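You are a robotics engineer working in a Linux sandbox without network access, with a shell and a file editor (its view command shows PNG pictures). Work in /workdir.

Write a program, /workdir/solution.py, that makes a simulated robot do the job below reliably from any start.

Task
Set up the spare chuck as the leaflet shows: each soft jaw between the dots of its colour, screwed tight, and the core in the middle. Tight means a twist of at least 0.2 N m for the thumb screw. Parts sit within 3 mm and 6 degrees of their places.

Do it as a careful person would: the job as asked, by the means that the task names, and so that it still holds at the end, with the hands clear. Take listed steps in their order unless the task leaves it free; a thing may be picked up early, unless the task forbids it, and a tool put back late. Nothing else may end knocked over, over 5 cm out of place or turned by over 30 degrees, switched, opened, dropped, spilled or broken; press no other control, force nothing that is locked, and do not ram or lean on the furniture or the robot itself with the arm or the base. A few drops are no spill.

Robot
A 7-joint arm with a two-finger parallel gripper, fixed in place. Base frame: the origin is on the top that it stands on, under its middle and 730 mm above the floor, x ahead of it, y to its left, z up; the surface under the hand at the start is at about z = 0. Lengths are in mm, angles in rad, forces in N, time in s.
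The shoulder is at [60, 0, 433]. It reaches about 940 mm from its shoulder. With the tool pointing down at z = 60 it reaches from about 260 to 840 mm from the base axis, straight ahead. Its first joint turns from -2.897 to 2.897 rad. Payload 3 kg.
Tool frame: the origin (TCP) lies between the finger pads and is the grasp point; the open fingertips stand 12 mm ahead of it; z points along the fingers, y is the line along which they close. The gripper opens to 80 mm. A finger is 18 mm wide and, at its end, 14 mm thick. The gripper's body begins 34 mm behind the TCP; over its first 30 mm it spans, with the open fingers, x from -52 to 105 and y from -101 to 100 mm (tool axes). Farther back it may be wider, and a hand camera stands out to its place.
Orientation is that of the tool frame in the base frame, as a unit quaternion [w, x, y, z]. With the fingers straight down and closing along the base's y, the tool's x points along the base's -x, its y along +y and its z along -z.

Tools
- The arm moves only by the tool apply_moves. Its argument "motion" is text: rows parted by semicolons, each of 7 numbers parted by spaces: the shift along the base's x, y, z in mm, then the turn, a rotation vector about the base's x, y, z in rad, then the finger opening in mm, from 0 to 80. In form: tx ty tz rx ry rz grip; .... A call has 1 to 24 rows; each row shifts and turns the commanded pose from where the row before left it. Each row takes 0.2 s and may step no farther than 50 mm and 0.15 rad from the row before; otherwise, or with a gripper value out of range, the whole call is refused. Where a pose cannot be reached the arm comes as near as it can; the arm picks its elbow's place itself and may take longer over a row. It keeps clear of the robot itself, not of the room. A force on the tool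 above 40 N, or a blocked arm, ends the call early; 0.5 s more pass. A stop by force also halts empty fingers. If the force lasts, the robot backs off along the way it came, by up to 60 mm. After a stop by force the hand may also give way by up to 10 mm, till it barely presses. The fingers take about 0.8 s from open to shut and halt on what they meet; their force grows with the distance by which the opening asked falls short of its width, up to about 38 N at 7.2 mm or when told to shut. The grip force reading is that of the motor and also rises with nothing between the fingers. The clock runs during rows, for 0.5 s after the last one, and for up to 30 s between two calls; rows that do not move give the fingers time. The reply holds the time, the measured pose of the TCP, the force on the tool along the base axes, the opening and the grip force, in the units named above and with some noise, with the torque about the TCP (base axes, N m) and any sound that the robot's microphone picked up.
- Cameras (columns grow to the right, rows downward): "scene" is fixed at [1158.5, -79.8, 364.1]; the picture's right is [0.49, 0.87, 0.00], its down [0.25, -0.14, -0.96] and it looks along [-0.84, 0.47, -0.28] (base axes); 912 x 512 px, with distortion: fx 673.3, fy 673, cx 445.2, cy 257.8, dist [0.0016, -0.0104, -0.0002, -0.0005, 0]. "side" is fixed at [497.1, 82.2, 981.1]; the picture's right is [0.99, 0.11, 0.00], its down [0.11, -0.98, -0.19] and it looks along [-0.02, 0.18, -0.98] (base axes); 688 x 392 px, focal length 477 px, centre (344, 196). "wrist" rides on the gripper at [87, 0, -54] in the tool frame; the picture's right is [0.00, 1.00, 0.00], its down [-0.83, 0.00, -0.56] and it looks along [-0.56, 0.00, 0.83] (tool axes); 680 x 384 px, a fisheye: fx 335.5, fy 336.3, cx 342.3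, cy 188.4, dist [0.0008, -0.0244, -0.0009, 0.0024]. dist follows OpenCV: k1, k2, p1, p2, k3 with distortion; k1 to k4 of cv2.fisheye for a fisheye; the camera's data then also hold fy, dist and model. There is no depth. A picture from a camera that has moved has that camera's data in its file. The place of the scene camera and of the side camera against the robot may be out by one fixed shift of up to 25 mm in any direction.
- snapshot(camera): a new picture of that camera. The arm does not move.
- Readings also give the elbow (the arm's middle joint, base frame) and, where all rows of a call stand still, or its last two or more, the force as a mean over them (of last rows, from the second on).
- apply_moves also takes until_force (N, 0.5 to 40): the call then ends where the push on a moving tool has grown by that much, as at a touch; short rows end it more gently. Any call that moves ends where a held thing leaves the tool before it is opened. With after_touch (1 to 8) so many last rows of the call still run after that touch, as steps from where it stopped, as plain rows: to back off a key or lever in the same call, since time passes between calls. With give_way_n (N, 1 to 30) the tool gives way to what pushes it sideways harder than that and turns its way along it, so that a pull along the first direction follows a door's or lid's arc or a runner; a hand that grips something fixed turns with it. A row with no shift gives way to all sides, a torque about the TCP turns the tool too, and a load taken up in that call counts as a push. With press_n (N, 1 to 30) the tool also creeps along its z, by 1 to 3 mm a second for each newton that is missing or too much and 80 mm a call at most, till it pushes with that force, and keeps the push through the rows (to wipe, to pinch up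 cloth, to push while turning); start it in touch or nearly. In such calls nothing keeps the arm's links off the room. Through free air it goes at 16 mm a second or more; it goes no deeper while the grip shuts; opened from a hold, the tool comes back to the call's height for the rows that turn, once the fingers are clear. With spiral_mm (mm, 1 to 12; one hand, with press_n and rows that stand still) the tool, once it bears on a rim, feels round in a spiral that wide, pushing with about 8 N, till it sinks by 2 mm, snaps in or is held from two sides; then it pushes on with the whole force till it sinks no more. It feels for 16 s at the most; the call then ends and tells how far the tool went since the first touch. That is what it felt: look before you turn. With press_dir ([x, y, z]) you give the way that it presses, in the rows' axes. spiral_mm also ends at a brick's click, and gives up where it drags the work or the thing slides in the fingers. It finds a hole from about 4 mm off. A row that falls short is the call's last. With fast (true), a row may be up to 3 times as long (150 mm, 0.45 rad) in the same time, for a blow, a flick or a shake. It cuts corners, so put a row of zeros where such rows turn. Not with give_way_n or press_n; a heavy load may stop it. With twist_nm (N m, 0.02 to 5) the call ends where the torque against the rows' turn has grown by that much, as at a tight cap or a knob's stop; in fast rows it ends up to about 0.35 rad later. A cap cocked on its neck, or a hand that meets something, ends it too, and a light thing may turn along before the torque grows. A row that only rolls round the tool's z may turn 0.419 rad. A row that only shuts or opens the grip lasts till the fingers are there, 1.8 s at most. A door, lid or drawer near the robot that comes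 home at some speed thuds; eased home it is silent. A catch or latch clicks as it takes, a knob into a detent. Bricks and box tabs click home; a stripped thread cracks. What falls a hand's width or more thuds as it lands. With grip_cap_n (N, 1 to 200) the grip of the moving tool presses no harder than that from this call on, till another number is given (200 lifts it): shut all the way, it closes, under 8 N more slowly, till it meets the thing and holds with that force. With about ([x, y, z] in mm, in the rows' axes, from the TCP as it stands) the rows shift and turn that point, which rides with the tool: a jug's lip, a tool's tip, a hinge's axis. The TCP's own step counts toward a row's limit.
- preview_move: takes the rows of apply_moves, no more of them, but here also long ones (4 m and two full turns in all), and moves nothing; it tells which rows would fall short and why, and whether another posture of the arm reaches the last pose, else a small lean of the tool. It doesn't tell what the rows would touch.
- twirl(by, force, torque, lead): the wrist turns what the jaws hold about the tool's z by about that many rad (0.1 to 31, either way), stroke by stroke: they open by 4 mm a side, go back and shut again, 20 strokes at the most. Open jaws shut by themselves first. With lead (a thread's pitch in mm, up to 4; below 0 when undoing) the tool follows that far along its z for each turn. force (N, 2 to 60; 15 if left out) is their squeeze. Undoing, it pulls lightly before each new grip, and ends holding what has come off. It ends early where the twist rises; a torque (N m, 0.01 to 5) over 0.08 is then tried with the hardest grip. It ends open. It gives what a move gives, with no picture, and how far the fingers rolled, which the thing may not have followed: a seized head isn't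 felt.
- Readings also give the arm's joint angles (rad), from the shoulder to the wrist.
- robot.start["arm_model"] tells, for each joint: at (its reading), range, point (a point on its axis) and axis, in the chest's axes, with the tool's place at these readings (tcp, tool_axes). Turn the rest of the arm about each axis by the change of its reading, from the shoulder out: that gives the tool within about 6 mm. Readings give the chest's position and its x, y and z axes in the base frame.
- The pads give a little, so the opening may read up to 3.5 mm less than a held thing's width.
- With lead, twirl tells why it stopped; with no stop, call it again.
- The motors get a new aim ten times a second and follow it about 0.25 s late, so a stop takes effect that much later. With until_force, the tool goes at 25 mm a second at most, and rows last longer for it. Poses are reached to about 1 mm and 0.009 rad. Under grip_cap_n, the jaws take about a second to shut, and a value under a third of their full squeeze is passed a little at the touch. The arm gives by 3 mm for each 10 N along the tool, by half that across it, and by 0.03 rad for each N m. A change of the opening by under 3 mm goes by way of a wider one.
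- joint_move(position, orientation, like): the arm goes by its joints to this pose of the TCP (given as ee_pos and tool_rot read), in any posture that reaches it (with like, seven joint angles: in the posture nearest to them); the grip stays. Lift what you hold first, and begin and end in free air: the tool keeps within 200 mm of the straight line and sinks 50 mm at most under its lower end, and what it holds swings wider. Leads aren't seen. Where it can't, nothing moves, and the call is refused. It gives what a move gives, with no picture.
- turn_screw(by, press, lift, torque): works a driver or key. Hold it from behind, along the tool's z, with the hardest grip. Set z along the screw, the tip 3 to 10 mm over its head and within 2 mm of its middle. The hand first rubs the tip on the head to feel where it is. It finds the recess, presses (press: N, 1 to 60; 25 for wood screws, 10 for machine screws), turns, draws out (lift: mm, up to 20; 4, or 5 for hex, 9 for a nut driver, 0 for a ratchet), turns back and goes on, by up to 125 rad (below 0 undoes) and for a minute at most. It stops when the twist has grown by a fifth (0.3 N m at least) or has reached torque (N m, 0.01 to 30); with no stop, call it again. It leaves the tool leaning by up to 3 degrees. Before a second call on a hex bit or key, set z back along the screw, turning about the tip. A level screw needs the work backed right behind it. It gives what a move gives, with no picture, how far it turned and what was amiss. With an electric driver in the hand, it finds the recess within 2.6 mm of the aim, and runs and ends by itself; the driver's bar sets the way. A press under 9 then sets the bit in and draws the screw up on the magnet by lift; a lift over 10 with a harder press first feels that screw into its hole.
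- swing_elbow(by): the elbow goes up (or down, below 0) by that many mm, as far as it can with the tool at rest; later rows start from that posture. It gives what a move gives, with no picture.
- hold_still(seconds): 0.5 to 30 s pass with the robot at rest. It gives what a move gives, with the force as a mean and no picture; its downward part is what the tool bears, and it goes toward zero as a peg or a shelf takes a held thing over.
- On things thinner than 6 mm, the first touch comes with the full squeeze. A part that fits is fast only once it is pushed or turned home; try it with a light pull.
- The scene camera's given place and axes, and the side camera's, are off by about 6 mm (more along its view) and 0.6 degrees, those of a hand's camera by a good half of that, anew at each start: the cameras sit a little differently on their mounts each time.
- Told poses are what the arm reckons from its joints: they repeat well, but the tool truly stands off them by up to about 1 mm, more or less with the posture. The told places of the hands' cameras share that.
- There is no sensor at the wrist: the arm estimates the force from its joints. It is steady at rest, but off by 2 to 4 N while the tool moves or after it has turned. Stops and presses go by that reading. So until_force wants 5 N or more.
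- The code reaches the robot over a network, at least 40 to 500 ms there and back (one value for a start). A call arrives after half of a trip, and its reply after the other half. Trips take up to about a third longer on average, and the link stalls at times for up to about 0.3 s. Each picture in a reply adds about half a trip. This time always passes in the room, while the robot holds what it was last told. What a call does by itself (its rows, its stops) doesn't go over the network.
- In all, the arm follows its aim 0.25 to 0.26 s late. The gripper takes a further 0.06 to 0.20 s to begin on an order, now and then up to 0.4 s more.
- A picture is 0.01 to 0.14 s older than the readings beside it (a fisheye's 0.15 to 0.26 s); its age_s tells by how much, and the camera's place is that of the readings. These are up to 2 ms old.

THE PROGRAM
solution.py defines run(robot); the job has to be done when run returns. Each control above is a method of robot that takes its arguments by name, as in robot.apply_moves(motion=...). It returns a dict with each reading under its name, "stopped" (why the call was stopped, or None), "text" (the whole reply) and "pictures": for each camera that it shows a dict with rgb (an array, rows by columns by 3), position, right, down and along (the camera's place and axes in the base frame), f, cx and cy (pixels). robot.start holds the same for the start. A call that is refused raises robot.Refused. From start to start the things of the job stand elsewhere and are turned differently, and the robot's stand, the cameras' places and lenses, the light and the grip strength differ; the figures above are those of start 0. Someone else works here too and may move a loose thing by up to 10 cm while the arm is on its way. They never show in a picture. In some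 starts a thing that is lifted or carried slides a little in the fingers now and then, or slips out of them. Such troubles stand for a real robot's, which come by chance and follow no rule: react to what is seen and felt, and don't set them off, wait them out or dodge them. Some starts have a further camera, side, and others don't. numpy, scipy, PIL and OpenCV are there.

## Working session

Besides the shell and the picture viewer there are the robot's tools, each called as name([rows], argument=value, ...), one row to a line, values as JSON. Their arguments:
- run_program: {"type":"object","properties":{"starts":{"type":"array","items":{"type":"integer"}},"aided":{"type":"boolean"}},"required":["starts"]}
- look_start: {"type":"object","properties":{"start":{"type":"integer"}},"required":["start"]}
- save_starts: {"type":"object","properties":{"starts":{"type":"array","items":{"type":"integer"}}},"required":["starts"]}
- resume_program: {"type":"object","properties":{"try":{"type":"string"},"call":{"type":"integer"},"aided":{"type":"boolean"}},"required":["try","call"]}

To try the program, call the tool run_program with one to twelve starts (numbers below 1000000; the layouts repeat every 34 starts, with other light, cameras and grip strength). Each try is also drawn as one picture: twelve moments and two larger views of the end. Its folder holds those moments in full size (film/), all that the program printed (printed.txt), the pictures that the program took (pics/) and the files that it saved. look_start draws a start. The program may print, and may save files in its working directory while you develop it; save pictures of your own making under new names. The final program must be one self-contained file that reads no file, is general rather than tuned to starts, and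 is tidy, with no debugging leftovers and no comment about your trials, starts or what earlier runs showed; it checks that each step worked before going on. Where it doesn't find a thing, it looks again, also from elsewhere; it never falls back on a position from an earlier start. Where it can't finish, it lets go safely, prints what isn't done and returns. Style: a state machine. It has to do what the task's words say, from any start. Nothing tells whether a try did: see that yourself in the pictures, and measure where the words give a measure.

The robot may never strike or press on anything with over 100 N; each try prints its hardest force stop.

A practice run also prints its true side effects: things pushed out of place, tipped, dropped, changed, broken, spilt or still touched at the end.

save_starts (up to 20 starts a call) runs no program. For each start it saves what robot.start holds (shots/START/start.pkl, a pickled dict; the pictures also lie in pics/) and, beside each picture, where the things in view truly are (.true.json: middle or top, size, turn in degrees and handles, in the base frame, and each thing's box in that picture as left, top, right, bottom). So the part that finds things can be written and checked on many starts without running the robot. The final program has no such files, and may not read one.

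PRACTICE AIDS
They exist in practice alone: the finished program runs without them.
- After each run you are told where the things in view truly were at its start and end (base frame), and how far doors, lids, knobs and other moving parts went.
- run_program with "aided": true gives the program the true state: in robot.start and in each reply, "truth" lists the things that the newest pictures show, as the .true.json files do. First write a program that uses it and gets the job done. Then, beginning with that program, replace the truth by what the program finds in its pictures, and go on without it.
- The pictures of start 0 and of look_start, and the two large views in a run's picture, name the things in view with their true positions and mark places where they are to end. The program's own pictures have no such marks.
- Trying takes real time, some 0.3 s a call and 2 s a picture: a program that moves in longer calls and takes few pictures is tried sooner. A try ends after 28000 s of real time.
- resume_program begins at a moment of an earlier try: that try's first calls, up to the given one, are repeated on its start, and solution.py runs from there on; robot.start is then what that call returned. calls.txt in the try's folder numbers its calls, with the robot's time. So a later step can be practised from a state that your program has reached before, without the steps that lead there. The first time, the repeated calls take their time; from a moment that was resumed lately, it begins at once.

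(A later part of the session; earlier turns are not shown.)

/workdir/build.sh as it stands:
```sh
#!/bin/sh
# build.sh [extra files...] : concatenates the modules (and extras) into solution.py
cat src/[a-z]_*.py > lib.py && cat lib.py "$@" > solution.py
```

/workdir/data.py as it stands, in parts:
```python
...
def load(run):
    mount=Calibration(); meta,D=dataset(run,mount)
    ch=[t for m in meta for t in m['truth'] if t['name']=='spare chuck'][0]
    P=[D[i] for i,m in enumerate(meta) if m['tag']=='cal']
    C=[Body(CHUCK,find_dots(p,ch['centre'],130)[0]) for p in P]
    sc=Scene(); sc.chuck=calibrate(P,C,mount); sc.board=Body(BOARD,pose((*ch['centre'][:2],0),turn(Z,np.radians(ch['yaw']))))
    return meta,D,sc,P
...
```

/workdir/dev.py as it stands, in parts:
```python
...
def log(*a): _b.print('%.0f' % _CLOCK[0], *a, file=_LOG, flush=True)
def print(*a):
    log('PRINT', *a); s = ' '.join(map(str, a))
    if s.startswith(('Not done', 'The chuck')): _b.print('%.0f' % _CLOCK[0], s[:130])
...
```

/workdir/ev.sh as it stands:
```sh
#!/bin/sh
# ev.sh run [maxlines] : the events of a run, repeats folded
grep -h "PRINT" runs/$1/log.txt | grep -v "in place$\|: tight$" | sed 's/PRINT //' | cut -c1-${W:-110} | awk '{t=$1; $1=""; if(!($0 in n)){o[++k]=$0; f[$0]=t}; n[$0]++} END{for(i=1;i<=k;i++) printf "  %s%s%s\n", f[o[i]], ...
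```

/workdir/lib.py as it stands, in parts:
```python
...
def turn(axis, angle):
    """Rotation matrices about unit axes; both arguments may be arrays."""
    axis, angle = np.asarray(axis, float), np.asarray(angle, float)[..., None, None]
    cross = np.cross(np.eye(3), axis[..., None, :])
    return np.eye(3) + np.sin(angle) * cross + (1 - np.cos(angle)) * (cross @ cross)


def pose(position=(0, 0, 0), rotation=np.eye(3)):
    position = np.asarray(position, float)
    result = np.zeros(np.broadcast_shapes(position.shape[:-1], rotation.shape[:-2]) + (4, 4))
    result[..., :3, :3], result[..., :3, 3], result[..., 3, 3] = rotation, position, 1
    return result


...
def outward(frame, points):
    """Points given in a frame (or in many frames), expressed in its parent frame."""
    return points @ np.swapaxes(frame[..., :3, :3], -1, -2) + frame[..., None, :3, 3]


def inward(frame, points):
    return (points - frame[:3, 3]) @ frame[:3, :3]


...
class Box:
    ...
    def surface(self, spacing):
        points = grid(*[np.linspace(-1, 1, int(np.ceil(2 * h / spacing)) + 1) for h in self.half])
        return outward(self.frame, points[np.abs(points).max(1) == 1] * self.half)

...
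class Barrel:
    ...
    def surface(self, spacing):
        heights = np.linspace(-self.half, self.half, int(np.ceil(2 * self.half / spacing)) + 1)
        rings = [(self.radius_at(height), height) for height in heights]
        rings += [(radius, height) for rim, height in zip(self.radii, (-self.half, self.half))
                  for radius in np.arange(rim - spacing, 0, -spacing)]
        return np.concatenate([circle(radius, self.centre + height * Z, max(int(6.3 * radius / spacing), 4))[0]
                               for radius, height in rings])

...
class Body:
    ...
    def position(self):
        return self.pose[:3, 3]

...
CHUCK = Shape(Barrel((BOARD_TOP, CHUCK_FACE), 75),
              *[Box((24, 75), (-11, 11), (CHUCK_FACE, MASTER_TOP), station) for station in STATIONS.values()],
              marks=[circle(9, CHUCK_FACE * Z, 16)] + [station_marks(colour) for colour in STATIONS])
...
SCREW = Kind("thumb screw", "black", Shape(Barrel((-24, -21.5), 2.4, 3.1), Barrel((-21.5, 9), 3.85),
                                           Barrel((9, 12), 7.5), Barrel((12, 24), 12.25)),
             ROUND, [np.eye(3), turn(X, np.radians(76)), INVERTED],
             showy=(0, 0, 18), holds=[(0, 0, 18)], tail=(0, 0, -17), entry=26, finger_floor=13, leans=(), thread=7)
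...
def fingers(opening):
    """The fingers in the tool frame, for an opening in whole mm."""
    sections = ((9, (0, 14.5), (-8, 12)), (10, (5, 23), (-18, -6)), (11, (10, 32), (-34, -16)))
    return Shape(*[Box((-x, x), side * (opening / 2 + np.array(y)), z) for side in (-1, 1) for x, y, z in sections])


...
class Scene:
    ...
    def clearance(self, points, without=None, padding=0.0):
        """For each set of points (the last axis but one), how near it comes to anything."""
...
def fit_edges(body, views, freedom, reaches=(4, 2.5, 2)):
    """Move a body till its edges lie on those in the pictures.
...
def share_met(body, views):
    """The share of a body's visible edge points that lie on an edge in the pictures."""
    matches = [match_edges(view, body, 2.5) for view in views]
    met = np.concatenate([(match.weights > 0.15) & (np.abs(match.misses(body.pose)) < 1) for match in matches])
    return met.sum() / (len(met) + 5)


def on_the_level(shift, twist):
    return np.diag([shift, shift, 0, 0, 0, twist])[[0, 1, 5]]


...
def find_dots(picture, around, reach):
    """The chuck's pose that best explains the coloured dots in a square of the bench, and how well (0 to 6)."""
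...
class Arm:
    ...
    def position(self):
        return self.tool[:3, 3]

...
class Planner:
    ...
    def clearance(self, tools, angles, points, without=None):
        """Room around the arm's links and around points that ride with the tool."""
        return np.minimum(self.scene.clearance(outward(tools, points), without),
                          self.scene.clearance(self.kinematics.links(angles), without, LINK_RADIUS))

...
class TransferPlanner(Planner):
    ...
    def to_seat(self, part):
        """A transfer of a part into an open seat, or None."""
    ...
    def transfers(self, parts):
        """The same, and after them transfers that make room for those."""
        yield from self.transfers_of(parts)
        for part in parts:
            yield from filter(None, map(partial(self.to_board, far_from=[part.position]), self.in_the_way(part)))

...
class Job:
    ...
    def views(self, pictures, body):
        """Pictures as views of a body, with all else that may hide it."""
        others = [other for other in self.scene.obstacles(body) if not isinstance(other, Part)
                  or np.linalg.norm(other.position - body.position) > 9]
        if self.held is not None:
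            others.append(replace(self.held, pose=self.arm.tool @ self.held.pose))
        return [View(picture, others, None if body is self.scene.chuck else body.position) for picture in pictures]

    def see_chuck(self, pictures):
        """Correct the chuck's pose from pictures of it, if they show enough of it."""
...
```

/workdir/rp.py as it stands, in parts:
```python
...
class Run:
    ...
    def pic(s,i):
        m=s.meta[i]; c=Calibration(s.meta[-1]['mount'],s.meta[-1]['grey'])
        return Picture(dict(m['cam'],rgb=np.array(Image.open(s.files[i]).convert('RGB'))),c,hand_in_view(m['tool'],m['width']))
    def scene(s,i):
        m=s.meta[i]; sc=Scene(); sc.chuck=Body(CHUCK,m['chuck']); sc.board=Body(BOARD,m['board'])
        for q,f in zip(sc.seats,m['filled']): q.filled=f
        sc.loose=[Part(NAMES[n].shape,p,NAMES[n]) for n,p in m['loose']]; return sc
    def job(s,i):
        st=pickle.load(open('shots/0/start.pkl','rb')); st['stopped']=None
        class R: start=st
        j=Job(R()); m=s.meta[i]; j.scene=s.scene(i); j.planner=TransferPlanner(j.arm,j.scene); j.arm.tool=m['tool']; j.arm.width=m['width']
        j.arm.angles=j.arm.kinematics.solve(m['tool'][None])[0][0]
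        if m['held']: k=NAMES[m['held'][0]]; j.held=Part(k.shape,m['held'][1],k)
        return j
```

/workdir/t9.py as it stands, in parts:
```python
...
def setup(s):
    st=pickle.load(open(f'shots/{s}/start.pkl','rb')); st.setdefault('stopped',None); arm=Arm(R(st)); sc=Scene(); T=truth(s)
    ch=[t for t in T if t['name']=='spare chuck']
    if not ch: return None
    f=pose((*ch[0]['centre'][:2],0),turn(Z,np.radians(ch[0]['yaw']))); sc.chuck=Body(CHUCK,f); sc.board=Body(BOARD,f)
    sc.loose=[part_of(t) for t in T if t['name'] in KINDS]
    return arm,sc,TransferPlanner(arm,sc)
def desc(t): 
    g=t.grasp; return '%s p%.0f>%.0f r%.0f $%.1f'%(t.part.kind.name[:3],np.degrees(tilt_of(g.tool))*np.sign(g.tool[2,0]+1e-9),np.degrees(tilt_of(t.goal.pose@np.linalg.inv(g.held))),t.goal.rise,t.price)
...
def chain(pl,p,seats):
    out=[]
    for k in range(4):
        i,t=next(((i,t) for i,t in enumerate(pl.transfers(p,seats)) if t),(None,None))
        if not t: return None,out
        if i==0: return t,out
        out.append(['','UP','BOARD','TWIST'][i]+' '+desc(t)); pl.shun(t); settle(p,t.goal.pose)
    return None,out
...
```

```bash
cd /workdir; cat > ed.py <<'E'
def sub(f,*pairs):
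    if isinstance(pairs[0],str): pairs=[pairs]
    s=open(f).read()
    for a,b in pairs:
        assert a in s,(f,a); s=s.replace(a,b)
    open(f,'w').write(s)
def between(f,start,end,new):
    s=open(f).read(); i=s.index(start); j=s.index(end,i) if end else len(s)
    open(f,'w').write(s[:i]+new+s[j:])
E
python3 e1.py; ./build.sh dev.py; cat t9.py | head -50; cat > t38.py <<'E'
from rp import *
import time
# rack pinch: plans at the jam moments
for run,i in (('023_start58',44),):
    r=Run(run); j=r.job(i); j.tight=[s for s in j.scene.seats if s.filled]
    for p in j.scene.loose:
        if p.kind is SCREW:
            t0=time.process_time(); t=j.planner.to_seat(p)
            print(p.position.round(),'pitch %.0f'%np.degrees(np.arcsin(t.grasp.tool[2,0])),t.grasp.tool[:3,3].round(1),'closed room %.1f'%j.scene.clearance(outward(t.grasp.tool,fingers(24).surface(4)),p),'$%.1f'%t.price,'cpu %.1f'%(time.process_time()-t0))
r=Run('023_start58')
for i in (49,52,55):
    j=r.job(i); p=r.pic(i); views=j.views([p],j.scene.chuck)
    g=j.scene.chuck, Body(CHUCK, find_dots(p, j.scene.chuck.position, 150)[0])
    c=[fit_edges(x,views,on_the_level(3,0.03),(6,3,2)) for x in g]
    print([(x.position.round(1),round(share_met(x,views),2)) for x in c])
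    j.scene.move_chuck(max(c,key=lambda x:share_met(x,views))); j.see_chuck([r.pic(i+1),r.pic(i+2)]); print(j.scene.chuck.position,[q.position.round() for q in j.scene.loose if q.kind is SCREW])
# inverted jaw
r=Run('023_start47'); i=[k for k,m in enumerate(r.meta) if m['time']>480][0]; j=r.job(i)
p=[q for q in j.scene.loose if 'red' in q.kind.name][0]; t0=time.process_time(); t=next(j.planner.transfers([p]))
print('inverted',p.pose[2,2],'pitch %.0f'%np.degrees(np.arcsin(t.grasp.tool[2,0])),t.grasp.opening,t.goal.pose[:3,:3].round(2)[2],t.price,time.process_time()-t0)
E
export OMP_NUM_THREADS=1 OPENBLAS_NUM_THREADS=1; timeout 400 python3 t38.py
```

```text
from data import *
from tools_truth import truth
import time,sys
from multiprocessing import Pool
class R:
    def __init__(s,st): s.start=st
def part_of(t):
    k=KINDS[t['name']]; Rz=turn(Z,np.radians(t['yaw'])); c=np.array(t['centre'],float)
    Rr=Rz@(INVERTED if t['tilt']>150 else k.rests[1] if t['tilt']>30 else np.eye(3))
    p=Part(k.shape,pose(c,Rr),k); fl=0 if t['foot_top_z'][0]<4 else 8
    p.pose[2,3]+=fl-p.skin()[:,2].min(); return p
def setup(s):
    st=pickle.load(open(f'shots/{s}/start.pkl','rb')); st.setdefault('stopped',None); arm=Arm(R(st)); sc=Scene(); T=truth(s)
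    ch=[t for t in T if t['name']=='spare chuck']
    if not ch: return None
    f=pose((*ch[0]['centre'][:2],0),turn(Z,np.radians(ch[0]['yaw']))); sc.chuck=Body(CHUCK,f); sc.board=Body(BOARD,f)
    sc.loose=[part_of(t) for t in T if t['name'] in KINDS]
    return arm,sc,TransferPlanner(arm,sc)
def desc(t): 
    g=t.grasp; return '%s p%.0f>%.0f r%.0f $%.1f'%(t.part.kind.name[:3],np.degrees(tilt_of(g.tool))*np.sign(g.tool[2,0]+1e-9),np.degrees(tilt_of(t.goal.pose@np.linalg.inv(g.held))),t.goal.rise,t.price)
def settle(p,G):
    k=p.kind; up=G[2,2]
    if up>.9: Rr=turn(Z,np.arctan2(G[1,0],G[0,0]))
    elif k.is_round: Rr=turn(Z,np.arctan2(G[1,2],G[0,2])+np.pi/2)@k.rests[1]
    else: Rr=G[:3,:3]
    p.pose=pose(G[:3,3],Rr); p.pose[2,3]+=8-p.skin()[:,2].min()
def chain(pl,p,seats):
    out=[]
    for k in range(4):
        i,t=next(((i,t) for i,t in enumerate(pl.transfers(p,seats)) if t),(None,None))
        if not t: return None,out
        if i==0: return t,out
        out.append(['','UP','BOARD','TWIST'][i]+' '+desc(t)); pl.shun(t); settle(p,t.goal.pose)
    return None,out
def one(s):
    x=setup(s)
    if x is None: return f'{s} -'
    arm,sc,pl=x; out=[]; t0=time.time()
    for step in sc.steps:
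        for p in sorted([p for p in sc.loose if any(p.kind is q.kind for q in step)],key=lambda p:abs(p.pose[2,2])):
            seats=[q for q in step if q.kind is p.kind and not q.filled]
            t,o=chain(pl,p,seats); out+=o; pl.mishaps=[]
            if t:
                t.goal.seat.filled=True
                if t.price>2: out.append(desc(t))
            else: out.append('FAIL %s %s'%(p.kind.name,p.position.round())); seats[0].filled=True
            sc.loose.remove(p)
    return '%d %.0fs '%(s,time.time()-t0)+'; '.join(out)
if __name__=='__main__':
    for l in Pool(2).map(one,[int(a) for a in sys.argv[1:]] or range(34),1): print(l)
[290. -63.  33.] pitch 20 [290.  -63.5  60.4] closed room 4.0 $2.0 cpu 2.3
[ 198. -155.   33.] pitch 28 [ 198.  -155.4   60.8] closed room 4.0 $2.8 cpu 3.1
[(array([438.9,  29. ,   0. ]), np.float64(0.12)), (array([441.4,  19.7,   0. ]), np.float64(0.7))]
[441.33  19.57   0.  ] [array([ 205., -169.,   33.]), array([573., 186.,  32.])]
[(array([439.2,  28.5,   0. ]), np.float64(0.09)), (array([441.6,  20.2,   0. ]), np.float64(0.73))]
[441.23  19.47   0.  ] [array([ 205., -168.,   33.]), array([573., 187.,  32.])]
[(array([439. ,  28.8,   0. ]), np.float64(0.09)), (array([441.1,  20. ,   0. ]), np.float64(0.72))]
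[441.39  19.45   0.  ] [array([ 205., -169.,   33.]), array([572., 187.,  32.])]
inverted -1.0 pitch 35 64.0 [ 0.    0.91 -0.41] 6.388151465817997 32.091193055
```

```bash
cd /workdir; cat > e1.py <<'E'
from ed import *
sub('src/j_job.py','''            chucks = [fit_edges(guess, views, on_the_level(3, 0.03), (6, 3, 2)) for guess in guesses]
            self.scene.move_chuck(max(chucks, key=lambda chuck: share_met(chuck, views)))
''','''            chucks = [fit_edges(guess, views, on_the_level(3, 0.03), (6, 3, 2)) for guess in guesses]
            chuck = max(chucks, key=lambda chuck: share_met(chuck, views))
            if share_met(chuck, views) > 0.45:
                self.scene.move_chuck(chuck)
''')
E
python3 e1.py; ./build.sh dev.py; cat > t39.py <<'E'
"""nominal plans for all layouts"""
from t9 import *
from t21 import chain
def one(s):
    x=setup(s)
    if x is None: return f'{s} -'
    arm,sc,pl=x; out=[]; t0=time.time()
    for step in sc.steps:
        for p in sorted([p for p in sc.loose if any(p.kind is q.kind for q in step)],key=lambda p:abs(p.pose[2,2])):
            seats=[q for q in step if q.kind is p.kind and not q.filled]
            t,o=chain(pl,p); out+=o; pl.mishaps=[]
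            if t:
                t.goal.seat.filled=True
                if t.price>3.2: out.append(desc(t))
            else: out.append('FAIL %s %s'%(p.kind.name,p.position.round())); seats[0].filled=True
            sc.loose.remove(p)
    return '%d %.0fs '%(s,time.time()-t0)+'; '.join(out)
if __name__=='__main__':
    sys.argv=sys.argv[:1]
    print(' | '.join(Pool(2).map(one,range(34),1)))
E
export OMP_NUM_THREADS=1 OPENBLAS_NUM_THREADS=1; timeout 570 python3 t39.py
```

```text
0 5s ten p40>50 r5 $6.9 | 1 19s TWIST | 2 - | 3 6s ten p35>35 r5 $3.5 | 4 10s dep p-20>20 r4 $3.6; ten p55>55 r5 $8.8 | 5 11s  | 6 4s  | 7 - | 8 10s TWIST | 9 4s BOARD; ten p40>50 r5 $6.9 | 10 4s  | 11 10s  | 12 11s  | 13 26s ten p35>35 r0 $4.2; BOARD; thu p50>26 r6 $3.4 | 14 5s  | 15 25s BOARD; ten p40>50 r5 $6.7; NEIGH; TWIST | 16 23s BOARD | 17 - | 18 13s dep p28>28 r8 $3.3 | 19 14s  | 20 - | 21 14s TWIST | 22 16s thu p-20>56 r6 $3.4 | 23 17s ten p-28>28 r2 $4.1 | 24 14s  | 25 13s  | 26 18s dep p28>28 r4 $4.3; TWIST | 27 7s  | 28 18s ten p28>28 r2 $3.3 | 29 6s ten p55>55 r2 $5.6 | 30 11s  | 31 8s  | 32 - | 33 27s BOARD
```

run_program(starts=[68,69,70,71,72,73,74,75,76,77,78,79], aided=true)

```text
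start 68: the program ran to its end; ended at 1107 s after 436 calls; force stops 0; side effects: none; picture: runs/024_start68/film.png
truly, at the start (base frame, mm): depth stop middle [714.0, 424.0, 28.0], turned 119.0 degrees; tenon block middle [434.0, 145.0, 11.0], turned -151.0 degrees; red soft jaw middle [222.0, 347.0, 20.0], turned -126.0 degrees; tenon block middle [105.0, 332.0, 19.0], turned -16.0 degrees; yellow soft jaw middle [170.0, 348.0, 20.0], turned 90.0 degrees; tenon block middle [294.0, 138.0, 6.0], turned -10.0 degrees; blue soft jaw middle [343.0, 366.0, 20.0], turned 67.0 degrees; round mould core middle [740.0, 370.0, 35.0], turned 0.0 degrees; thumb screw middle [640.0, 250.0, 33.0], turned 0.0 degrees; thumb screw middle [705.0, 250.0, 33.0], turned 0.0 degrees; thumb screw middle [770.0, 250.0, 33.0], turned 0.0 degrees; chuck leaflet middle [455.0, 592.0, 133.0], turned 0.0 degrees; spare chuck middle [470.0, 290.0, 35.0], turned 0.0 degrees
truly, at the end (base frame, mm): depth stop middle [470.0, 289.0, 52.0], turned 134.0 degrees; tenon block middle [470.0, 326.0, 63.0], turned -180.0 degrees; red soft jaw middle [470.0, 338.0, 74.0], turned 90.0 degrees; tenon block middle [438.0, 271.0, 63.0], turned -60.0 degrees; yellow soft jaw middle [428.0, 265.0, 74.0], turned -150.0 degrees; tenon block middle [502.0, 271.0, 63.0], turned -120.0 degrees; blue soft jaw middle [513.0, 265.0, 74.0], turned -30.0 degrees; round mould core middle [469.0, 290.0, 98.0], turned -102.0 degrees; thumb screw middle [417.0, 259.0, 77.0], turned 8.0 degrees; thumb screw middle [523.0, 259.0, 77.0], turned -67.0 degrees; thumb screw middle [470.0, 350.0, 77.0], turned -65.0 degrees; spare chuck middle [470.0, 289.0, 35.0], turned 0.0 degrees; chuck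 kit board middle [470.0, 320.0, 21.0], turned 0.0 degrees; chuck leaflet middle [455.0, 592.0, 133.0], turned 0.0 degrees
1107 The chuck is set up.

start 69: the program ran to its end; ended at 1336 s after 482 calls; force stops 0; side effects: none; picture: runs/024_start69/film.png
truly, at the start (base frame, mm): depth stop middle [426.0, 118.0, 28.0], turned 133.0 degrees; tenon block middle [414.0, 333.0, 19.0], turned 81.0 degrees; red soft jaw middle [348.0, 665.0, 20.0], turned 0.0 degrees; tenon block middle [297.0, 542.0, 19.0], turned -24.0 degrees; yellow soft jaw middle [348.0, 730.0, 20.0], turned 0.0 degrees; tenon block middle [380.0, 772.0, 19.0], turned 94.0 degrees; blue soft jaw middle [331.0, 601.0, 20.0], turned -147.0 degrees; round mould core middle [370.0, 160.0, 35.0], turned -90.0 degrees; thumb screw middle [250.0, 260.0, 33.0], turned -90.0 degrees; thumb screw middle [266.0, 193.0, 33.0], turned -81.0 degrees; thumb screw middle [250.0, 130.0, 33.0], turned -90.0 degrees; spare chuck middle [290.0, 430.0, 35.0], turned -90.0 degrees
truly, at the end (base frame, mm): depth stop middle [290.0, 430.0, 52.0], turned 163.0 degrees; tenon block middle [327.0, 430.0, 63.0], turned 90.0 degrees; red soft jaw middle [339.0, 429.0, 74.0], turned -1.0 degrees; tenon block middle [272.0, 462.0, 63.0], turned -150.0 degrees; yellow soft jaw middle [266.0, 472.0, 74.0], turned 120.0 degrees; tenon block middle [271.0, 398.0, 63.0], turned -30.0 degrees; blue soft jaw middle [265.0, 387.0, 74.0], turned -120.0 degrees; round mould core middle [291.0, 431.0, 98.0], turned -59.0 degrees; thumb screw middle [260.0, 483.0, 77.0], turned -18.0 degrees; thumb screw middle [259.0, 377.0, 77.0], turned -25.0 degrees; thumb screw middle [351.0, 430.0,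 77.0], turned -83.0 degrees; spare chuck middle [290.0, 430.0, 35.0], turned -90.0 degrees; chuck kit board middle [320.0, 430.0, 21.0], turned -90.0 degrees; chuck leaflet middle [592.0, 475.0, 133.0], turned -90.0 degrees
1336 The chuck is set up.

start 70: the program ran to its end; ended at 1267 s after 525 calls; force stops 0; side effects: none; picture: runs/024_start70/film.png
truly, at the start (base frame, mm): depth stop middle [274.0, -458.0, 28.0], turned -27.0 degrees; tenon block middle [729.0, -373.0, 19.0], turned 179.0 degrees; red soft jaw middle [615.0, -348.0, 20.0], turned -90.0 degrees; tenon block middle [666.0, -296.0, 19.0], turned -49.0 degrees; yellow soft jaw middle [680.0, -348.0, 20.0], turned -90.0 degrees; tenon block middle [714.0, -340.0, 19.0], turned 162.0 degrees; blue soft jaw middle [536.0, -333.0, 20.0], turned -57.0 degrees; round mould core middle [110.0, -370.0, 35.0], turned 180.0 degrees; thumb screw middle [210.0, -250.0, 33.0], turned -180.0 degrees; thumb screw middle [159.0, -267.0, 33.0], turned 81.0 degrees; thumb screw middle [80.0, -250.0, 33.0], turned -180.0 degrees; chuck leaflet middle [380.0, -593.0, 133.0], turned 180.0 degrees; lens cloth middle [-162.0, -393.0, 20.0], its own corners [[-132.0, -483.0, 1.0], [-180.0, -399.0, 1.0], [-174.0, -257.0, 1.0], [-127.0, -382.0, 31.0]], 16% lying open; chuck kit board middle [380.0, -320.0, 21.0], turned 180.0 degrees; spare chuck middle [380.0, -290.0, 35.0], turned 180.0 degrees
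truly, at the end (base frame, mm): depth stop middle [380.0, -290.0, 52.0], turned 78.0 degrees; tenon block middle [348.0, -271.0, 63.0], turned 60.0 degrees; red soft jaw middle [380.0, -339.0, 74.0], turned -90.0 degrees; tenon block middle [412.0, -272.0, 63.0], turned 30.0 degrees; yellow soft jaw middle [423.0, -265.0, 74.0], turned 30.0 degrees; tenon block middle [380.0, -327.0, 63.0], turned 90.0 degrees; blue soft jaw middle [338.0, -265.0, 74.0], turned 150.0 degrees; round mould core middle [381.0, -290.0, 98.0], turned -122.0 degrees; thumb screw middle [433.0, -260.0, 77.0], turned -141.0 degrees; thumb screw middle [327.0, -259.0, 77.0], turned 123.0 degrees; thumb screw middle [380.0, -351.0, 77.0], turned -102.0 degrees; spare chuck middle [380.0, -290.0, 35.0], turned 180.0 degrees; chuck kit board middle [380.0, -320.0, 21.0], turned 180.0 degrees; chuck leaflet middle [380.0, -593.0, 133.0], turned 180.0 degrees
1267 The chuck is set up.

start 71: the program ran to its end; ended at 1122 s after 469 calls; force stops 0; side effects: none; picture: runs/024_start71/film.png
truly, at the start (base frame, mm): depth stop middle [602.0, 196.0, 28.0], turned -56.0 degrees; tenon block middle [198.0, 168.0, 19.0], turned -110.0 degrees; red soft jaw middle [235.0, 348.0, 20.0], turned 90.0 degrees; tenon block middle [241.0, 411.0, 19.0], turned 54.0 degrees; yellow soft jaw middle [125.0, 330.0, 20.0], turned -89.0 degrees; tenon block middle [345.0, 332.0, 19.0], turned 41.0 degrees; blue soft jaw middle [300.0, 348.0, 20.0], turned 90.0 degrees; round mould core middle [729.0, 359.0, 35.0], turned -125.0 degrees; thumb screw middle [640.0, 250.0, 33.0], turned 0.0 degrees; thumb screw middle [705.0, 250.0, 33.0], turned 0.0 degrees; thumb screw middle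 [770.0, 250.0, 33.0], turned 0.0 degrees; spare chuck middle [470.0, 290.0, 35.0], turned 0.0 degrees; chuck kit board middle [470.0, 320.0, 21.0], turned 0.0 degrees
truly, at the end (base frame, mm): depth stop middle [470.0, 290.0, 52.0], turned -19.0 degrees; red soft jaw middle [470.0, 339.0, 74.0], turned 89.0 degrees; tenon block middle [502.0, 271.0, 63.0], turned -30.0 degrees; yellow soft jaw middle [427.0, 266.0, 74.0], turned -150.0 degrees; tenon block middle [438.0, 271.0, 63.0], turned 120.0 degrees; blue soft jaw middle [513.0, 265.0, 74.0], turned -30.0 degrees; round mould core middle [471.0, 289.0, 98.0], turned 178.0 degrees; thumb screw middle [470.0, 351.0, 77.0], turned -50.0 degrees; thumb screw middle [417.0, 259.0, 77.0], turned 18.0 degrees; thumb screw middle [523.0, 259.0, 77.0], turned -68.0 degrees; spare chuck middle [470.0, 290.0, 35.0], turned 0.0 degrees; chuck kit board middle [470.0, 320.0, 21.0], turned 0.0 degrees; chuck leaflet middle [470.0, 593.0, 133.0], turned 0.0 degrees
1122 The chuck is set up.

start 72: the program ran to its end; ended at 1394 s after 670 calls; force stops 0; side effects: none; picture: runs/024_start72/film.png
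truly, at the start (base frame, mm): depth stop middle [798.0, 389.0, 28.0], turned 108.0 degrees; tenon block middle [373.0, 354.0, 19.0], turned -65.0 degrees; red soft jaw middle [235.0, 348.0, 20.0], turned 90.0 degrees; tenon block middle [489.0, 416.0, 19.0], turned 53.0 degrees; yellow soft jaw middle [98.0, 332.0, 20.0], turned 143.0 degrees; tenon block middle [73.0, 227.0, 19.0], turned -169.0 degrees; blue soft jaw middle [295.0, 335.0, 20.0], turned 31.0 degrees; round mould core middle [740.0, 370.0, 35.0], turned 0.0 degrees; thumb screw middle [640.0, 250.0, 33.0], turned 0.0 degrees; thumb screw middle [705.0, 250.0, 33.0], turned 0.0 degrees; thumb screw middle [770.0, 250.0, 33.0], turned 0.0 degrees; spare chuck middle [470.0, 290.0, 35.0], turned 0.0 degrees; chuck kit board middle [470.0, 320.0, 21.0], turned 0.0 degrees; chuck leaflet middle [470.0, 593.0, 133.0], turned 0.0 degrees
truly, at the end (base frame, mm): depth stop middle [470.0, 289.0, 52.0], turned -132.0 degrees; tenon block middle [438.0, 271.0, 63.0], turned 30.0 degrees; red soft jaw middle [471.0, 338.0, 74.0], turned 90.0 degrees; tenon block middle [502.0, 271.0, 63.0], turned 150.0 degrees; yellow soft jaw middle [428.0, 265.0, 74.0], turned -151.0 degrees; tenon block middle [471.0, 326.0, 63.0], turned 90.0 degrees; blue soft jaw middle [513.0, 265.0, 74.0], turned -30.0 degrees; round mould core middle [470.0, 290.0, 98.0], turned 136.0 degrees; thumb screw middle [417.0, 259.0, 77.0], turned -10.0 degrees; thumb screw middle [523.0, 259.0, 77.0], turned -63.0 degrees; thumb screw middle [470.0, 351.0, 77.0], turned -15.0 degrees; spare chuck middle [470.0, 290.0, 35.0], turned 0.0 degrees; chuck kit board middle [470.0, 320.0, 21.0], turned 0.0 degrees; chuck leaflet middle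 [470.0, 593.0, 133.0], turned 0.0 degrees
1394 The chuck is set up.

start 73: the program ran to its end; ended at 1139 s after 424 calls; force stops 0; side effects: none; picture: runs/024_start73/film.png
truly, at the start (base frame, mm): depth stop middle [337.0, 234.0, 28.0], turned -145.0 degrees; tenon block middle [364.0, 187.0, 19.0], turned -18.0 degrees; red soft jaw middle [255.0, 367.0, 20.0], turned -87.0 degrees; tenon block middle [359.0, 344.0, 19.0], turned 52.0 degrees; yellow soft jaw middle [102.0, 358.0, 20.0], turned 38.0 degrees; tenon block middle [225.0, 192.0, 19.0], turned -130.0 degrees; blue soft jaw middle [300.0, 348.0, 20.0], turned 90.0 degrees; round mould core middle [740.0, 370.0, 35.0], turned 0.0 degrees; thumb screw middle [640.0, 250.0, 33.0], turned 0.0 degrees; thumb screw middle [705.0, 250.0, 33.0], turned 0.0 degrees; thumb screw middle [770.0, 250.0, 33.0], turned 0.0 degrees
truly, at the end (base frame, mm): depth stop middle [470.0, 289.0, 52.0], turned -132.0 degrees; tenon block middle [470.0, 327.0, 63.0], turned 0.0 degrees; red soft jaw middle [470.0, 339.0, 74.0], turned 91.0 degrees; tenon block middle [502.0, 271.0, 63.0], turned -120.0 degrees; yellow soft jaw middle [427.0, 265.0, 74.0], turned -150.0 degrees; tenon block middle [438.0, 271.0, 63.0], turned -150.0 degrees; blue soft jaw middle [512.0, 265.0, 74.0], turned -30.0 degrees; round mould core middle [470.0, 290.0, 98.0], turned -90.0 degrees; thumb screw middle [523.0, 259.0, 77.0], turned -66.0 degrees; thumb screw middle [470.0, 351.0, 77.0], turned -67.0 degrees; thumb screw middle [417.0, 259.0, 77.0], turned -7.0 degrees; spare chuck middle [470.0, 290.0, 35.0], turned 0.0 degrees; chuck kit board middle [470.0, 320.0, 21.0], turned 0.0 degrees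; chuck leaflet middle [470.0, 601.0, 133.0], turned 0.0 degrees
1139 The chuck is set up.

start 74: the program ran to its end; ended at 1239 s after 459 calls; force stops 0; side effects: none; picture: runs/024_start74/film.png
truly, at the start (base frame, mm): depth stop middle [593.0, 415.0, 28.0], turned -89.0 degrees; tenon block middle [218.0, 269.0, 19.0], turned 117.0 degrees; red soft jaw middle [215.0, 359.0, 20.0], turned 96.0 degrees; tenon block middle [263.0, 369.0, 19.0], turned -41.0 degrees; yellow soft jaw middle [89.0, 363.0, 20.0], turned -89.0 degrees; tenon block middle [435.0, 396.0, 19.0], turned -1.0 degrees; blue soft jaw middle [300.0, 348.0, 20.0], turned 90.0 degrees; round mould core middle [740.0, 370.0, 35.0], turned 0.0 degrees; thumb screw middle [640.0, 250.0, 33.0], turned 0.0 degrees; thumb screw middle [705.0, 250.0, 33.0], turned 0.0 degrees; thumb screw middle [770.0, 250.0, 33.0], turned 0.0 degrees; chuck leaflet middle [470.0, 593.0, 133.0], turned 0.0 degrees; spare chuck middle [470.0, 290.0, 35.0], turned 0.0 degrees; chuck kit board middle [470.0, 320.0, 21.0], turned 0.0 degrees
truly, at the end (base frame, mm): depth stop middle [470.0, 290.0, 52.0], turned -107.0 degrees; tenon block middle [502.0, 271.0, 63.0], turned 60.0 degrees; red soft jaw middle [470.0, 339.0, 74.0], turned 90.0 degrees; tenon block middle [438.0, 271.0, 63.0], turned 30.0 degrees; yellow soft jaw middle [427.0, 266.0, 74.0], turned -150.0 degrees; tenon block middle [470.0, 327.0, 63.0], turned 0.0 degrees; blue soft jaw middle [512.0, 265.0, 74.0], turned -30.0 degrees; round mould core middle [470.0, 291.0, 98.0], turned -90.0 degrees; thumb screw middle [522.0, 259.0, 77.0], turned -61.0 degrees; thumb screw middle [417.0, 260.0, 77.0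], turned 15.0 degrees; thumb screw middle [470.0, 351.0, 77.0], turned -64.0 degrees; spare chuck middle [470.0, 290.0, 35.0], turned 0.0 degrees; chuck kit board middle [470.0, 320.0, 21.0], turned 0.0 degrees; chuck leaflet middle [470.0, 593.0, 133.0], turned 0.0 degrees
1239 The chuck is set up.

start 75: the program ran to its end; ended at 1336 s after 522 calls; force stops 0; side effects: none; picture: runs/024_start75/film.png
truly, at the start (base frame, mm): depth stop middle [599.0, 367.0, 28.0], turned 121.0 degrees; tenon block middle [365.0, 226.0, 19.0], turned 175.0 degrees; red soft jaw middle [234.0, 363.0, 20.0], turned 139.0 degrees; tenon block middle [405.0, 426.0, 19.0], turned 44.0 degrees; yellow soft jaw middle [102.0, 355.0, 20.0], turned -170.0 degrees; tenon block middle [89.0, 247.0, 19.0], turned 40.0 degrees; blue soft jaw middle [320.0, 355.0, 20.0], turned -29.0 degrees; round mould core middle [754.0, 383.0, 35.0], turned -23.0 degrees; thumb screw middle [640.0, 250.0, 33.0], turned 0.0 degrees; thumb screw middle [705.0, 250.0, 33.0], turned 0.0 degrees; thumb screw middle [770.0, 250.0, 33.0], turned 0.0 degrees; spare chuck middle [470.0, 290.0, 35.0], turned 0.0 degrees; chuck kit board middle [470.0, 320.0, 21.0], turned 0.0 degrees
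truly, at the end (base frame, mm): depth stop middle [470.0, 290.0, 52.0], turned 58.0 degrees; red soft jaw middle [470.0, 339.0, 74.0], turned 91.0 degrees; tenon block middle [438.0, 271.0, 63.0], turned 120.0 degrees; yellow soft jaw middle [427.0, 265.0, 74.0], turned -152.0 degrees; tenon block middle [470.0, 326.0, 63.0], turned 90.0 degrees; blue soft jaw middle [513.0, 265.0, 74.0], turned -30.0 degrees; round mould core middle [470.0, 290.0, 98.0], turned -166.0 degrees; thumb screw middle [523.0, 259.0, 77.0], turned -66.0 degrees; thumb screw middle [417.0, 259.0, 77.0], turned -9.0 degrees; thumb screw middle [470.0, 351.0, 77.0], turned -73.0 degrees; spare chuck middle [470.0, 290.0, 35.0], turned 0.0 degrees; chuck kit board middle [470.0, 320.0, 21.0], turned 0.0 degrees; chuck leaflet middle [474.0, 595.0, 133.0], turned -1.0 degrees
1336 The chuck is set up.

start 76: the program ran to its end; ended at 1057 s after 442 calls; force stops 1, the hardest at 40 N; side effects: none; picture: runs/024_start76/film.png
truly, at the start (base frame, mm): depth stop middle [405.0, 170.0, 28.0], turned 43.0 degrees; tenon block middle [350.0, 455.0, 19.0], turned -174.0 degrees; red soft jaw middle [227.0, 329.0, 20.0], turned 113.0 degrees; tenon block middle [445.0, 389.0, 19.0], turned -116.0 degrees; yellow soft jaw middle [170.0, 348.0, 20.0], turned 90.0 degrees; tenon block middle [101.0, 280.0, 19.0], turned -36.0 degrees; blue soft jaw middle [316.0, 333.0, 20.0], turned -95.0 degrees; round mould core middle [740.0, 370.0, 35.0], turned 0.0 degrees; thumb screw middle [640.0, 250.0, 33.0], turned 0.0 degrees; thumb screw middle [705.0, 250.0, 33.0], turned 0.0 degrees; thumb screw middle [770.0, 250.0, 33.0], turned 0.0 degrees; spare chuck middle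 [470.0, 290.0, 35.0], turned 0.0 degrees; chuck kit board middle [470.0, 320.0, 21.0], turned 0.0 degrees
truly, at the end (base frame, mm): depth stop middle [470.0, 289.0, 52.0], turned 74.0 degrees; tenon block middle [470.0, 327.0, 63.0], turned 180.0 degrees; red soft jaw middle [471.0, 339.0, 74.0], turned 90.0 degrees; tenon block middle [503.0, 271.0, 63.0], turned -30.0 degrees; yellow soft jaw middle [427.0, 265.0, 74.0], turned -150.0 degrees; tenon block middle [438.0, 271.0, 63.0], turned -60.0 degrees; blue soft jaw middle [513.0, 264.0, 74.0], turned -30.0 degrees; round mould core middle [470.0, 289.0, 98.0], turned -104.0 degrees; thumb screw middle [523.0, 259.0, 77.0], turned -52.0 degrees; thumb screw middle [417.0, 259.0, 77.0], turned 11.0 degrees; thumb screw middle [470.0, 350.0, 77.0], turned -44.0 degrees; spare chuck middle [470.0, 289.0, 35.0], turned 0.0 degrees; chuck kit board middle [470.0, 320.0, 21.0], turned 0.0 degrees; chuck leaflet middle [482.0, 597.0, 133.0], turned -1.0 degrees
1057 The chuck is set up.

start 77: the program ran to its end; ended at 1263 s after 476 calls; force stops 0; side effects: none; picture: runs/024_start77/film.png
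truly, at the start (base frame, mm): depth stop middle [560.0, 446.0, 28.0], turned -178.0 degrees; tenon block middle [230.0, 139.0, 6.0], turned 139.0 degrees; red soft jaw middle [235.0, 348.0, 20.0], turned 90.0 degrees; tenon block middle [303.0, 444.0, 19.0], turned -64.0 degrees; yellow soft jaw middle [76.0, 360.0, 20.0], turned -91.0 degrees; tenon block middle [273.0, 263.0, 19.0], turned 115.0 degrees; blue soft jaw middle [318.0, 336.0, 20.0], turned -39.0 degrees; round mould core middle [740.0, 370.0, 35.0], turned 0.0 degrees; thumb screw middle [640.0, 250.0, 33.0], turned 0.0 degrees; thumb screw middle [705.0, 250.0, 33.0], turned 0.0 degrees; thumb screw middle [770.0, 250.0, 33.0], turned 0.0 degrees; spare chuck middle [470.0, 290.0, 35.0], turned 0.0 degrees; chuck kit board middle [470.0, 320.0, 21.0], turned 0.0 degrees
truly, at the end (base frame, mm): depth stop middle [470.0, 290.0, 52.0], turned -90.0 degrees; tenon block middle [502.0, 271.0, 63.0], turned -30.0 degrees; red soft jaw middle [470.0, 338.0, 74.0], turned 90.0 degrees; tenon block middle [438.0, 271.0, 63.0], turned 30.0 degrees; yellow soft jaw middle [428.0, 265.0, 74.0], turned -150.0 degrees; tenon block middle [470.0, 326.0, 63.0], turned 90.0 degrees; blue soft jaw middle [512.0, 265.0, 74.0], turned -30.0 degrees; round mould core middle [470.0, 290.0, 98.0], turned -91.0 degrees; thumb screw middle [417.0, 259.0, 77.0], turned 16.0 degrees; thumb screw middle [523.0, 259.0, 77.0], turned -61.0 degrees; thumb screw middle [470.0, 350.0, 77.0], turned -57.0 degrees; spare chuck middle [470.0, 289.0, 35.0], turned 0.0 degrees; chuck kit board middle [470.0, 320.0, 21.0], turned 0.0 degrees; chuck leaflet middle [470.0, 593.0, 133.0], turned 0.0 degrees
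1263 The chuck is set up.

start 78: the program ran to its end; ended at 1334 s after 640 calls; force stops 0; side effects: none; picture: runs/024_start78/film.png
truly, at the start (base frame, mm): depth stop middle [608.0, 186.0, 28.0], turned -113.0 degrees; tenon block middle [603.0, 324.0, 19.0], turned 125.0 degrees; red soft jaw middle [251.0, 343.0, 20.0], turned 93.0 degrees; tenon block middle [401.0, 444.0, 19.0], turned -17.0 degrees; yellow soft jaw middle [135.0, 357.0, 20.0], turned 168.0 degrees; tenon block middle [140.0, 434.0, 19.0], turned -21.0 degrees; blue soft jaw middle [307.0, 362.0, 20.0], turned 106.0 degrees; round mould core middle [740.0, 370.0, 35.0], turned 0.0 degrees; thumb screw middle [638.0, 266.0, 33.0], turned 118.0 degrees; thumb screw middle [705.0, 250.0, 33.0], turned 0.0 degrees; thumb screw middle [770.0, 250.0, 33.0], turned 0.0 degrees; spare chuck middle [470.0, 290.0, 35.0], turned 0.0 degrees; chuck kit board middle [470.0, 320.0, 21.0], turned 0.0 degrees; chuck leaflet middle [470.0, 593.0, 133.0], turned 0.0 degrees
truly, at the end (base frame, mm): depth stop middle [470.0, 290.0, 52.0], turned -11.0 degrees; tenon block middle [502.0, 271.0, 63.0], turned 60.0 degrees; red soft jaw middle [470.0, 339.0, 74.0], turned 90.0 degrees; tenon block middle [470.0, 326.0, 63.0], turned 0.0 degrees; yellow soft jaw middle [428.0, 265.0, 74.0], turned -151.0 degrees; tenon block middle [438.0, 271.0, 63.0], turned -60.0 degrees; blue soft jaw middle [513.0, 265.0, 74.0], turned -30.0 degrees; round mould core middle [470.0, 290.0, 98.0], turned -90.0 degrees; thumb screw middle [470.0, 350.0, 77.0], turned 134.0 degrees; thumb screw middle [523.0, 259.0, 77.0], turned 25.0 degrees; thumb screw middle [417.0, 259.0, 77.0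], turned -53.0 degrees; spare chuck middle [470.0, 289.0, 35.0], turned 0.0 degrees; chuck kit board middle [470.0, 320.0, 21.0], turned 0.0 degrees; chuck leaflet middle [470.0, 593.0, 133.0], turned 0.0 degrees
1334 The chuck is set up.

start 79: the program ran to its end; ended at 1092 s after 461 calls; force stops 0; side effects: none; picture: runs/024_start79/film.png
truly, at the start (base frame, mm): depth stop middle [602.0, 192.0, 28.0], turned 114.0 degrees; tenon block middle [113.0, 289.0, 19.0], turned 156.0 degrees; red soft jaw middle [235.0, 348.0, 20.0], turned 90.0 degrees; tenon block middle [413.0, 185.0, 19.0], turned -82.0 degrees; yellow soft jaw middle [79.0, 350.0, 20.0], turned 30.0 degrees; tenon block middle [323.0, 272.0, 19.0], turned 26.0 degrees; blue soft jaw middle [293.0, 339.0, 20.0], turned -8.0 degrees; round mould core middle [746.0, 357.0, 35.0], turned -55.0 degrees; thumb screw middle [640.0, 250.0, 33.0], turned 0.0 degrees; thumb screw middle [705.0, 250.0, 33.0], turned 0.0 degrees; thumb screw middle [765.0, 231.0, 33.0], turned -101.0 degrees; spare chuck middle [470.0, 290.0, 35.0], turned 0.0 degrees; chuck kit board middle [470.0, 320.0, 21.0], turned 0.0 degrees
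truly, at the end (base frame, mm): depth stop middle [470.0, 289.0, 52.0], turned -156.0 degrees; tenon block middle [439.0, 271.0, 63.0], turned 120.0 degrees; red soft jaw middle [470.0, 338.0, 74.0], turned 89.0 degrees; tenon block middle [470.0, 326.0, 63.0], turned -90.0 degrees; yellow soft jaw middle [428.0, 265.0, 74.0], turned -150.0 degrees; blue soft jaw middle [513.0, 264.0, 74.0], turned -30.0 degrees; round mould core middle [471.0, 290.0, 98.0], turned -143.0 degrees; thumb screw middle [417.0, 259.0, 77.0], turned 14.0 degrees; thumb screw middle [470.0, 350.0, 77.0], turned -47.0 degrees; thumb screw middle [523.0, 259.0, 77.0], turned -75.0 degrees; spare chuck middle [470.0, 289.0, 35.0], turned 0.0 degrees; chuck kit board middle [470.0, 320.0, 21.0], turned 0.0 degrees; chuck leaflet middle [470.0, 593.0, 133.0], turned 0.0 degrees
1092 The chuck is set up.
```

```bash
cd /workdir; cat > t40.py <<'E'
"""per run: movement of things that should stay, last seen tenons, setbacks"""
import pickle,glob,sys,numpy as np
for run in sorted(sum((glob.glob(f'runs/{b}_start*') for b in sys.argv[1:]),[])):
    M=pickle.load(open(run+'/meta.pkl','rb')); out=[]
    for name in ('chuck leaflet','chuck kit board','lens cloth'):
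        last=None
        for m in M:
            for t in m['truth'] or []:
                if t['name']==name:
                    c=np.array(t['centre'],float)
                    if last is not None and np.linalg.norm(c-last[0])>2.5: out.append('%s %s>%s t%.0f-%.0f'%(name.split()[-1],last[0].round(),c.round(),last[1],m['time']))
                    last=c,m['time']
    ten=max((sum(t['name']=='tenon block' and abs(t['centre'][2]-63)<1.5 and t['tilt']%180<6 for t in m['truth']) for m in M if m['truth']),default=None)
    stops=[l[:150] for l in open(run+'/log.txt') if '40 N' in l and 'PRINT' not in l]
    if out or ten!=3 or stops: print(run[5:],'tenons',ten,out,stops)
E
python3 t40.py 024; for s in $(seq 68 79); do echo "== $s"; W=120 ./ev.sh 024_start$s 8 | grep -v "set up"; done
```

```text
024_start76 tenons 3 [] ["168     apply_moves {'press_n': 8, 'press_dir': [0, 0, -1], 'spiral_mm': 3.5} [437.1 271.   75.7] F [-1.2 -1.2 -0.4] Tz -0.13 w 11.2   stopped in row "]
== 68
== 69
  446 insert: the blue soft jaw does not go in
== 70
  279 approach: the yellow soft jaw is not seen where it was
  880 pick: lifting was stopped: stopped in row 9: the held thing left the tool; the commanded pose is now the measured on
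== 71
  78 insert: a move was stopped: the held thing left the tool; the commanded pose is now the measured one
== 72
  122 the tenon block has slid in the fingers
  126 insert: the tenon block is held by too little to be pushed in
  305 insert: a move was stopped: the held thing left the tool; the commanded pose is now the measured one
  877 pick: lifting was stopped: stopped in row 1: the held thing left the tool; the commanded pose is now the measured on
== 73
== 74
== 75
  124 pick: the fingers are 0 mm apart, not on the tenon block
  1246 insert: a move was stopped: the held thing left the tool; the commanded pose is now the measured one
== 76
  168 insert: the tenon block at yellow does not go in
== 77
  368 approach: the yellow soft jaw is not seen where it was
== 78
  209 insert: the fingers are 0 mm apart, not on the red soft jaw
  333 set_down: a move was stopped: the held thing left the tool; the commanded pose is now the measured one
  390 pick: lifting was stopped: stopped in row 9: the held thing left the tool; the commanded pose is now the measured on
  862 insert: the thumb screw at blue does not go in
== 79
  95 approach: the tenon block is not seen where it was
```

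```bash
cd /workdir; awk '$1>=150 && $1<=182' runs/024_start76/log.txt | sed 's/  */ /g' | cut -c1-330 | grep -v "joint_move\|STATE"; echo; awk '$1>=418 && $1<=460' runs/024_start69/log.txt | sed 's/  */ /g' | cut -c1-260 | grep -v "joint_move\|STATE"; cat > t41.py <<'E'
import pickle,glob,numpy as np
from lib import *
seen={}
for run in sorted(glob.glob('runs/0[12]*_start*')):
    try: M=pickle.load(open(run+'/meta.pkl','rb'))
    except Exception: continue
    for m in M:
        T={t['name']:t for t in m.get('truth') or []}
        if 'chuck leaflet' in T and 'spare chuck' in T:
            c=T['spare chuck']; l=T['chuck leaflet']; f=pose((*c['centre'][:2],0),turn(Z,np.radians(c['yaw'])))
            k=(*inward(f,np.array(l['centre'],float)).round()[:2].astype(int).tolist(),int((l['yaw']-c['yaw']+180)%360-180))
            seen.setdefault(k,[]).append(run.split('start')[1]); break
print({k:len(v) for k,v in sorted(seen.items(),key=lambda kv:kv[0][1])})
E
python3 t41.py
```

```text
153 snap 22
153 TRUE in hand tenon block [ 2.27 0.23 11.68] tilt 0
153 chuck [470.74 290.02 0. ] moved [ 0.44 -0.34 0. ] -0.06 met 0.82
153 in hand [ 3.14 0. 11.84] -> [ 3.03 -0. 11.91] turn [ 0. -0.27 -0. ]
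156 apply_moves {'until_force': 10} [438.6 271.2 94.4] F [0.3 0.2 1.3] Tz 0.1 w 11.2 
156 apply_moves [437.3 270.5 90.1] F [0.6 0.3 0.8] Tz 0.02 w 11.2 
157 apply_moves [438.3 270.5 90.4] F [ 0.4 -0.1 0.3] Tz -0.05 w 11.2 
158 apply_moves [437.5 271.2 90.1] F [1.1 0.3 0.2] Tz -0.05 w 11.2 
160 apply_moves {'until_force': 6} [437.6 271.5 83. ] F [-0.4 -1.2 -1.2] Tz -0.01 w 11.2 stopped in row 5: the force on the tool changed by as much as was asked; the commanded pose now lies on the ro
168 apply_moves {'press_n': 8, 'press_dir': [0, 0, -1], 'spiral_mm': 3.5} [437.1 271. 75.7] F [-1.2 -1.2 -0.4] Tz -0.13 w 11.2 stopped in row 5: the force on the tool passed its limit at 40 N (the readings are from after the stop); the c
168 PRINT insert: the tenon block at yellow does not go in
168 apply_moves [436.9 270.8 91.1] F [-0.8 -1.5 -3.1] Tz -0.13 w 11.2 
170 apply_moves [437.9 270.8 123.5] F [-0.8 -1.4 -1.6] Tz -0.06 w 11.2 
171 snap 23
171 TRUE in hand tenon block [ 2.07 -0.05 12.12] tilt 1
171 chuck [470.61 290.03 0. ] moved [-0.13 0.01 0. ] -0.01 met 0.80
171 in hand [ 3.03 -0. 11.91] -> [ 2.82 -0. 11.68] turn [ 0. -0.22 -0. ]
173 apply_moves {'until_force': 10} [439.5 273.1 94.9] F [-0.1 1.1 -0.9] Tz 0.06 w 11.2 
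174 apply_moves [438.8 271.7 89.6] F [ 0.2 1.9 -1.4] Tz 0.18 w 11.2 
174 apply_moves [438.8 271.5 90.7] F [-0.3 2. -1.9] Tz 0.11 w 11.2 
175 apply_moves [440.2 272.3 89.4] F [ 0.4 0.6 -0.9] Tz 0.07 w 11.2 
177 apply_moves {'until_force': 6} [437.7 271.5 82.9] F [-0.8 0.4 0.1] Tz -0.04 w 11.2 stopped in row 5: the force on the tool changed by as much as was asked; the commanded pose now lies on the ro

422 snap 42
422 TRUE in hand blue soft jaw [-2.45 -0.65 2.81] tilt 0
422 chuck [289.36 430.03 0. ] moved [-0.59 0.47 0. ] 0.03 met 0.72
422 in hand [-1.7 0. 3.15] -> [-2.24 -0.34 1.27] turn [ 0. -2.18 0. ]
425 apply_moves {'until_force': 10} [266.4 389. 97.7] F [-1.4 -1.5 1.1] Tz 0.12 w 25.8 
426 apply_moves [266.3 389.3 92. ] F [-0.3 -1.6 1.6] Tz -0.04 w 25.8 
428 apply_moves {'until_force': 6} [266.4 389.8 77.9] F [-0.7 -1.9 0. ] Tz 0.04 w 25.8 stopped in row 8: the force on the tool changed by as much as was asked; the commanded pose now lies on the ro
446 apply_moves {'press_n': 8, 'press_dir': [0, 0, -1], 'spiral_mm': 3.5} [266.7 388.6 76.7] F [-0.2 -2.4 5.7] Tz 0.02 w 25.8 
446 PRINT insert: the blue soft jaw does not go in
447 apply_moves [266.1 388.6 91. ] F [ 1.6 -0.5 -3.2] Tz 0.04 w 25.8 
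449 apply_moves [266.8 389.5 125.7] F [-0.4 -1. -4.5] Tz -0.01 w 25.8 
450 snap 43
450 TRUE in hand blue soft jaw [-3.24 -0.27 2.27] tilt 1
450 chuck [289.35 429.74 0. ] moved [-0.01 -0.29 0. ] -0.05 met 0.76
450 in hand [-2.24 -0.34 1.27] -> [-2.4 -0.29 1.26] turn [ 0. -0.2 0. ]
453 apply_moves {'until_force': 10} [266.6 390.4 97.5] F [0.5 2. 2.1] Tz 0.19 w 25.8 
454 apply_moves [268.2 390.9 92.7] F [ 0.9 -0.6 2.8] Tz 0.06 w 25.8 
455 apply_moves [266.6 390.1 92.2] F [0.3 2. 2.1] Tz -0.01 w 25.8 
456 apply_moves [268. 390.8 92.7] F [0.2 1.6 2.7] Tz 0.09 w 25.8 
459 apply_moves {'until_force': 6} [266.1 389.5 77.2] F [0.3 0.2 1.7] Tz -0.05 w 25.8 stopped in row 8: the force on the tool changed by as much as was asked; the commanded pose now lies on the ro
460 apply_moves [266.1 389.5 77.1] F [0.7 0.3 0.9] Tz -0.02 w 34.8 
{(-15, 302, 0): 7, (-45, 302, 0): 5, (0, 302, 0): 8, (0, 303, 0): 63, (-69, 304, 0): 3, (4, 305, -1): 5, (-69, 305, 0): 1, (14, 307, -1): 2, (12, 307, -1): 3, (-21, 308, 0): 3, (0, 311, 0): 3, (20, 312, 0): 1, (20, 313, 0): 6, (12, 313, 0): 2, (3, 313, 0): 1}
```

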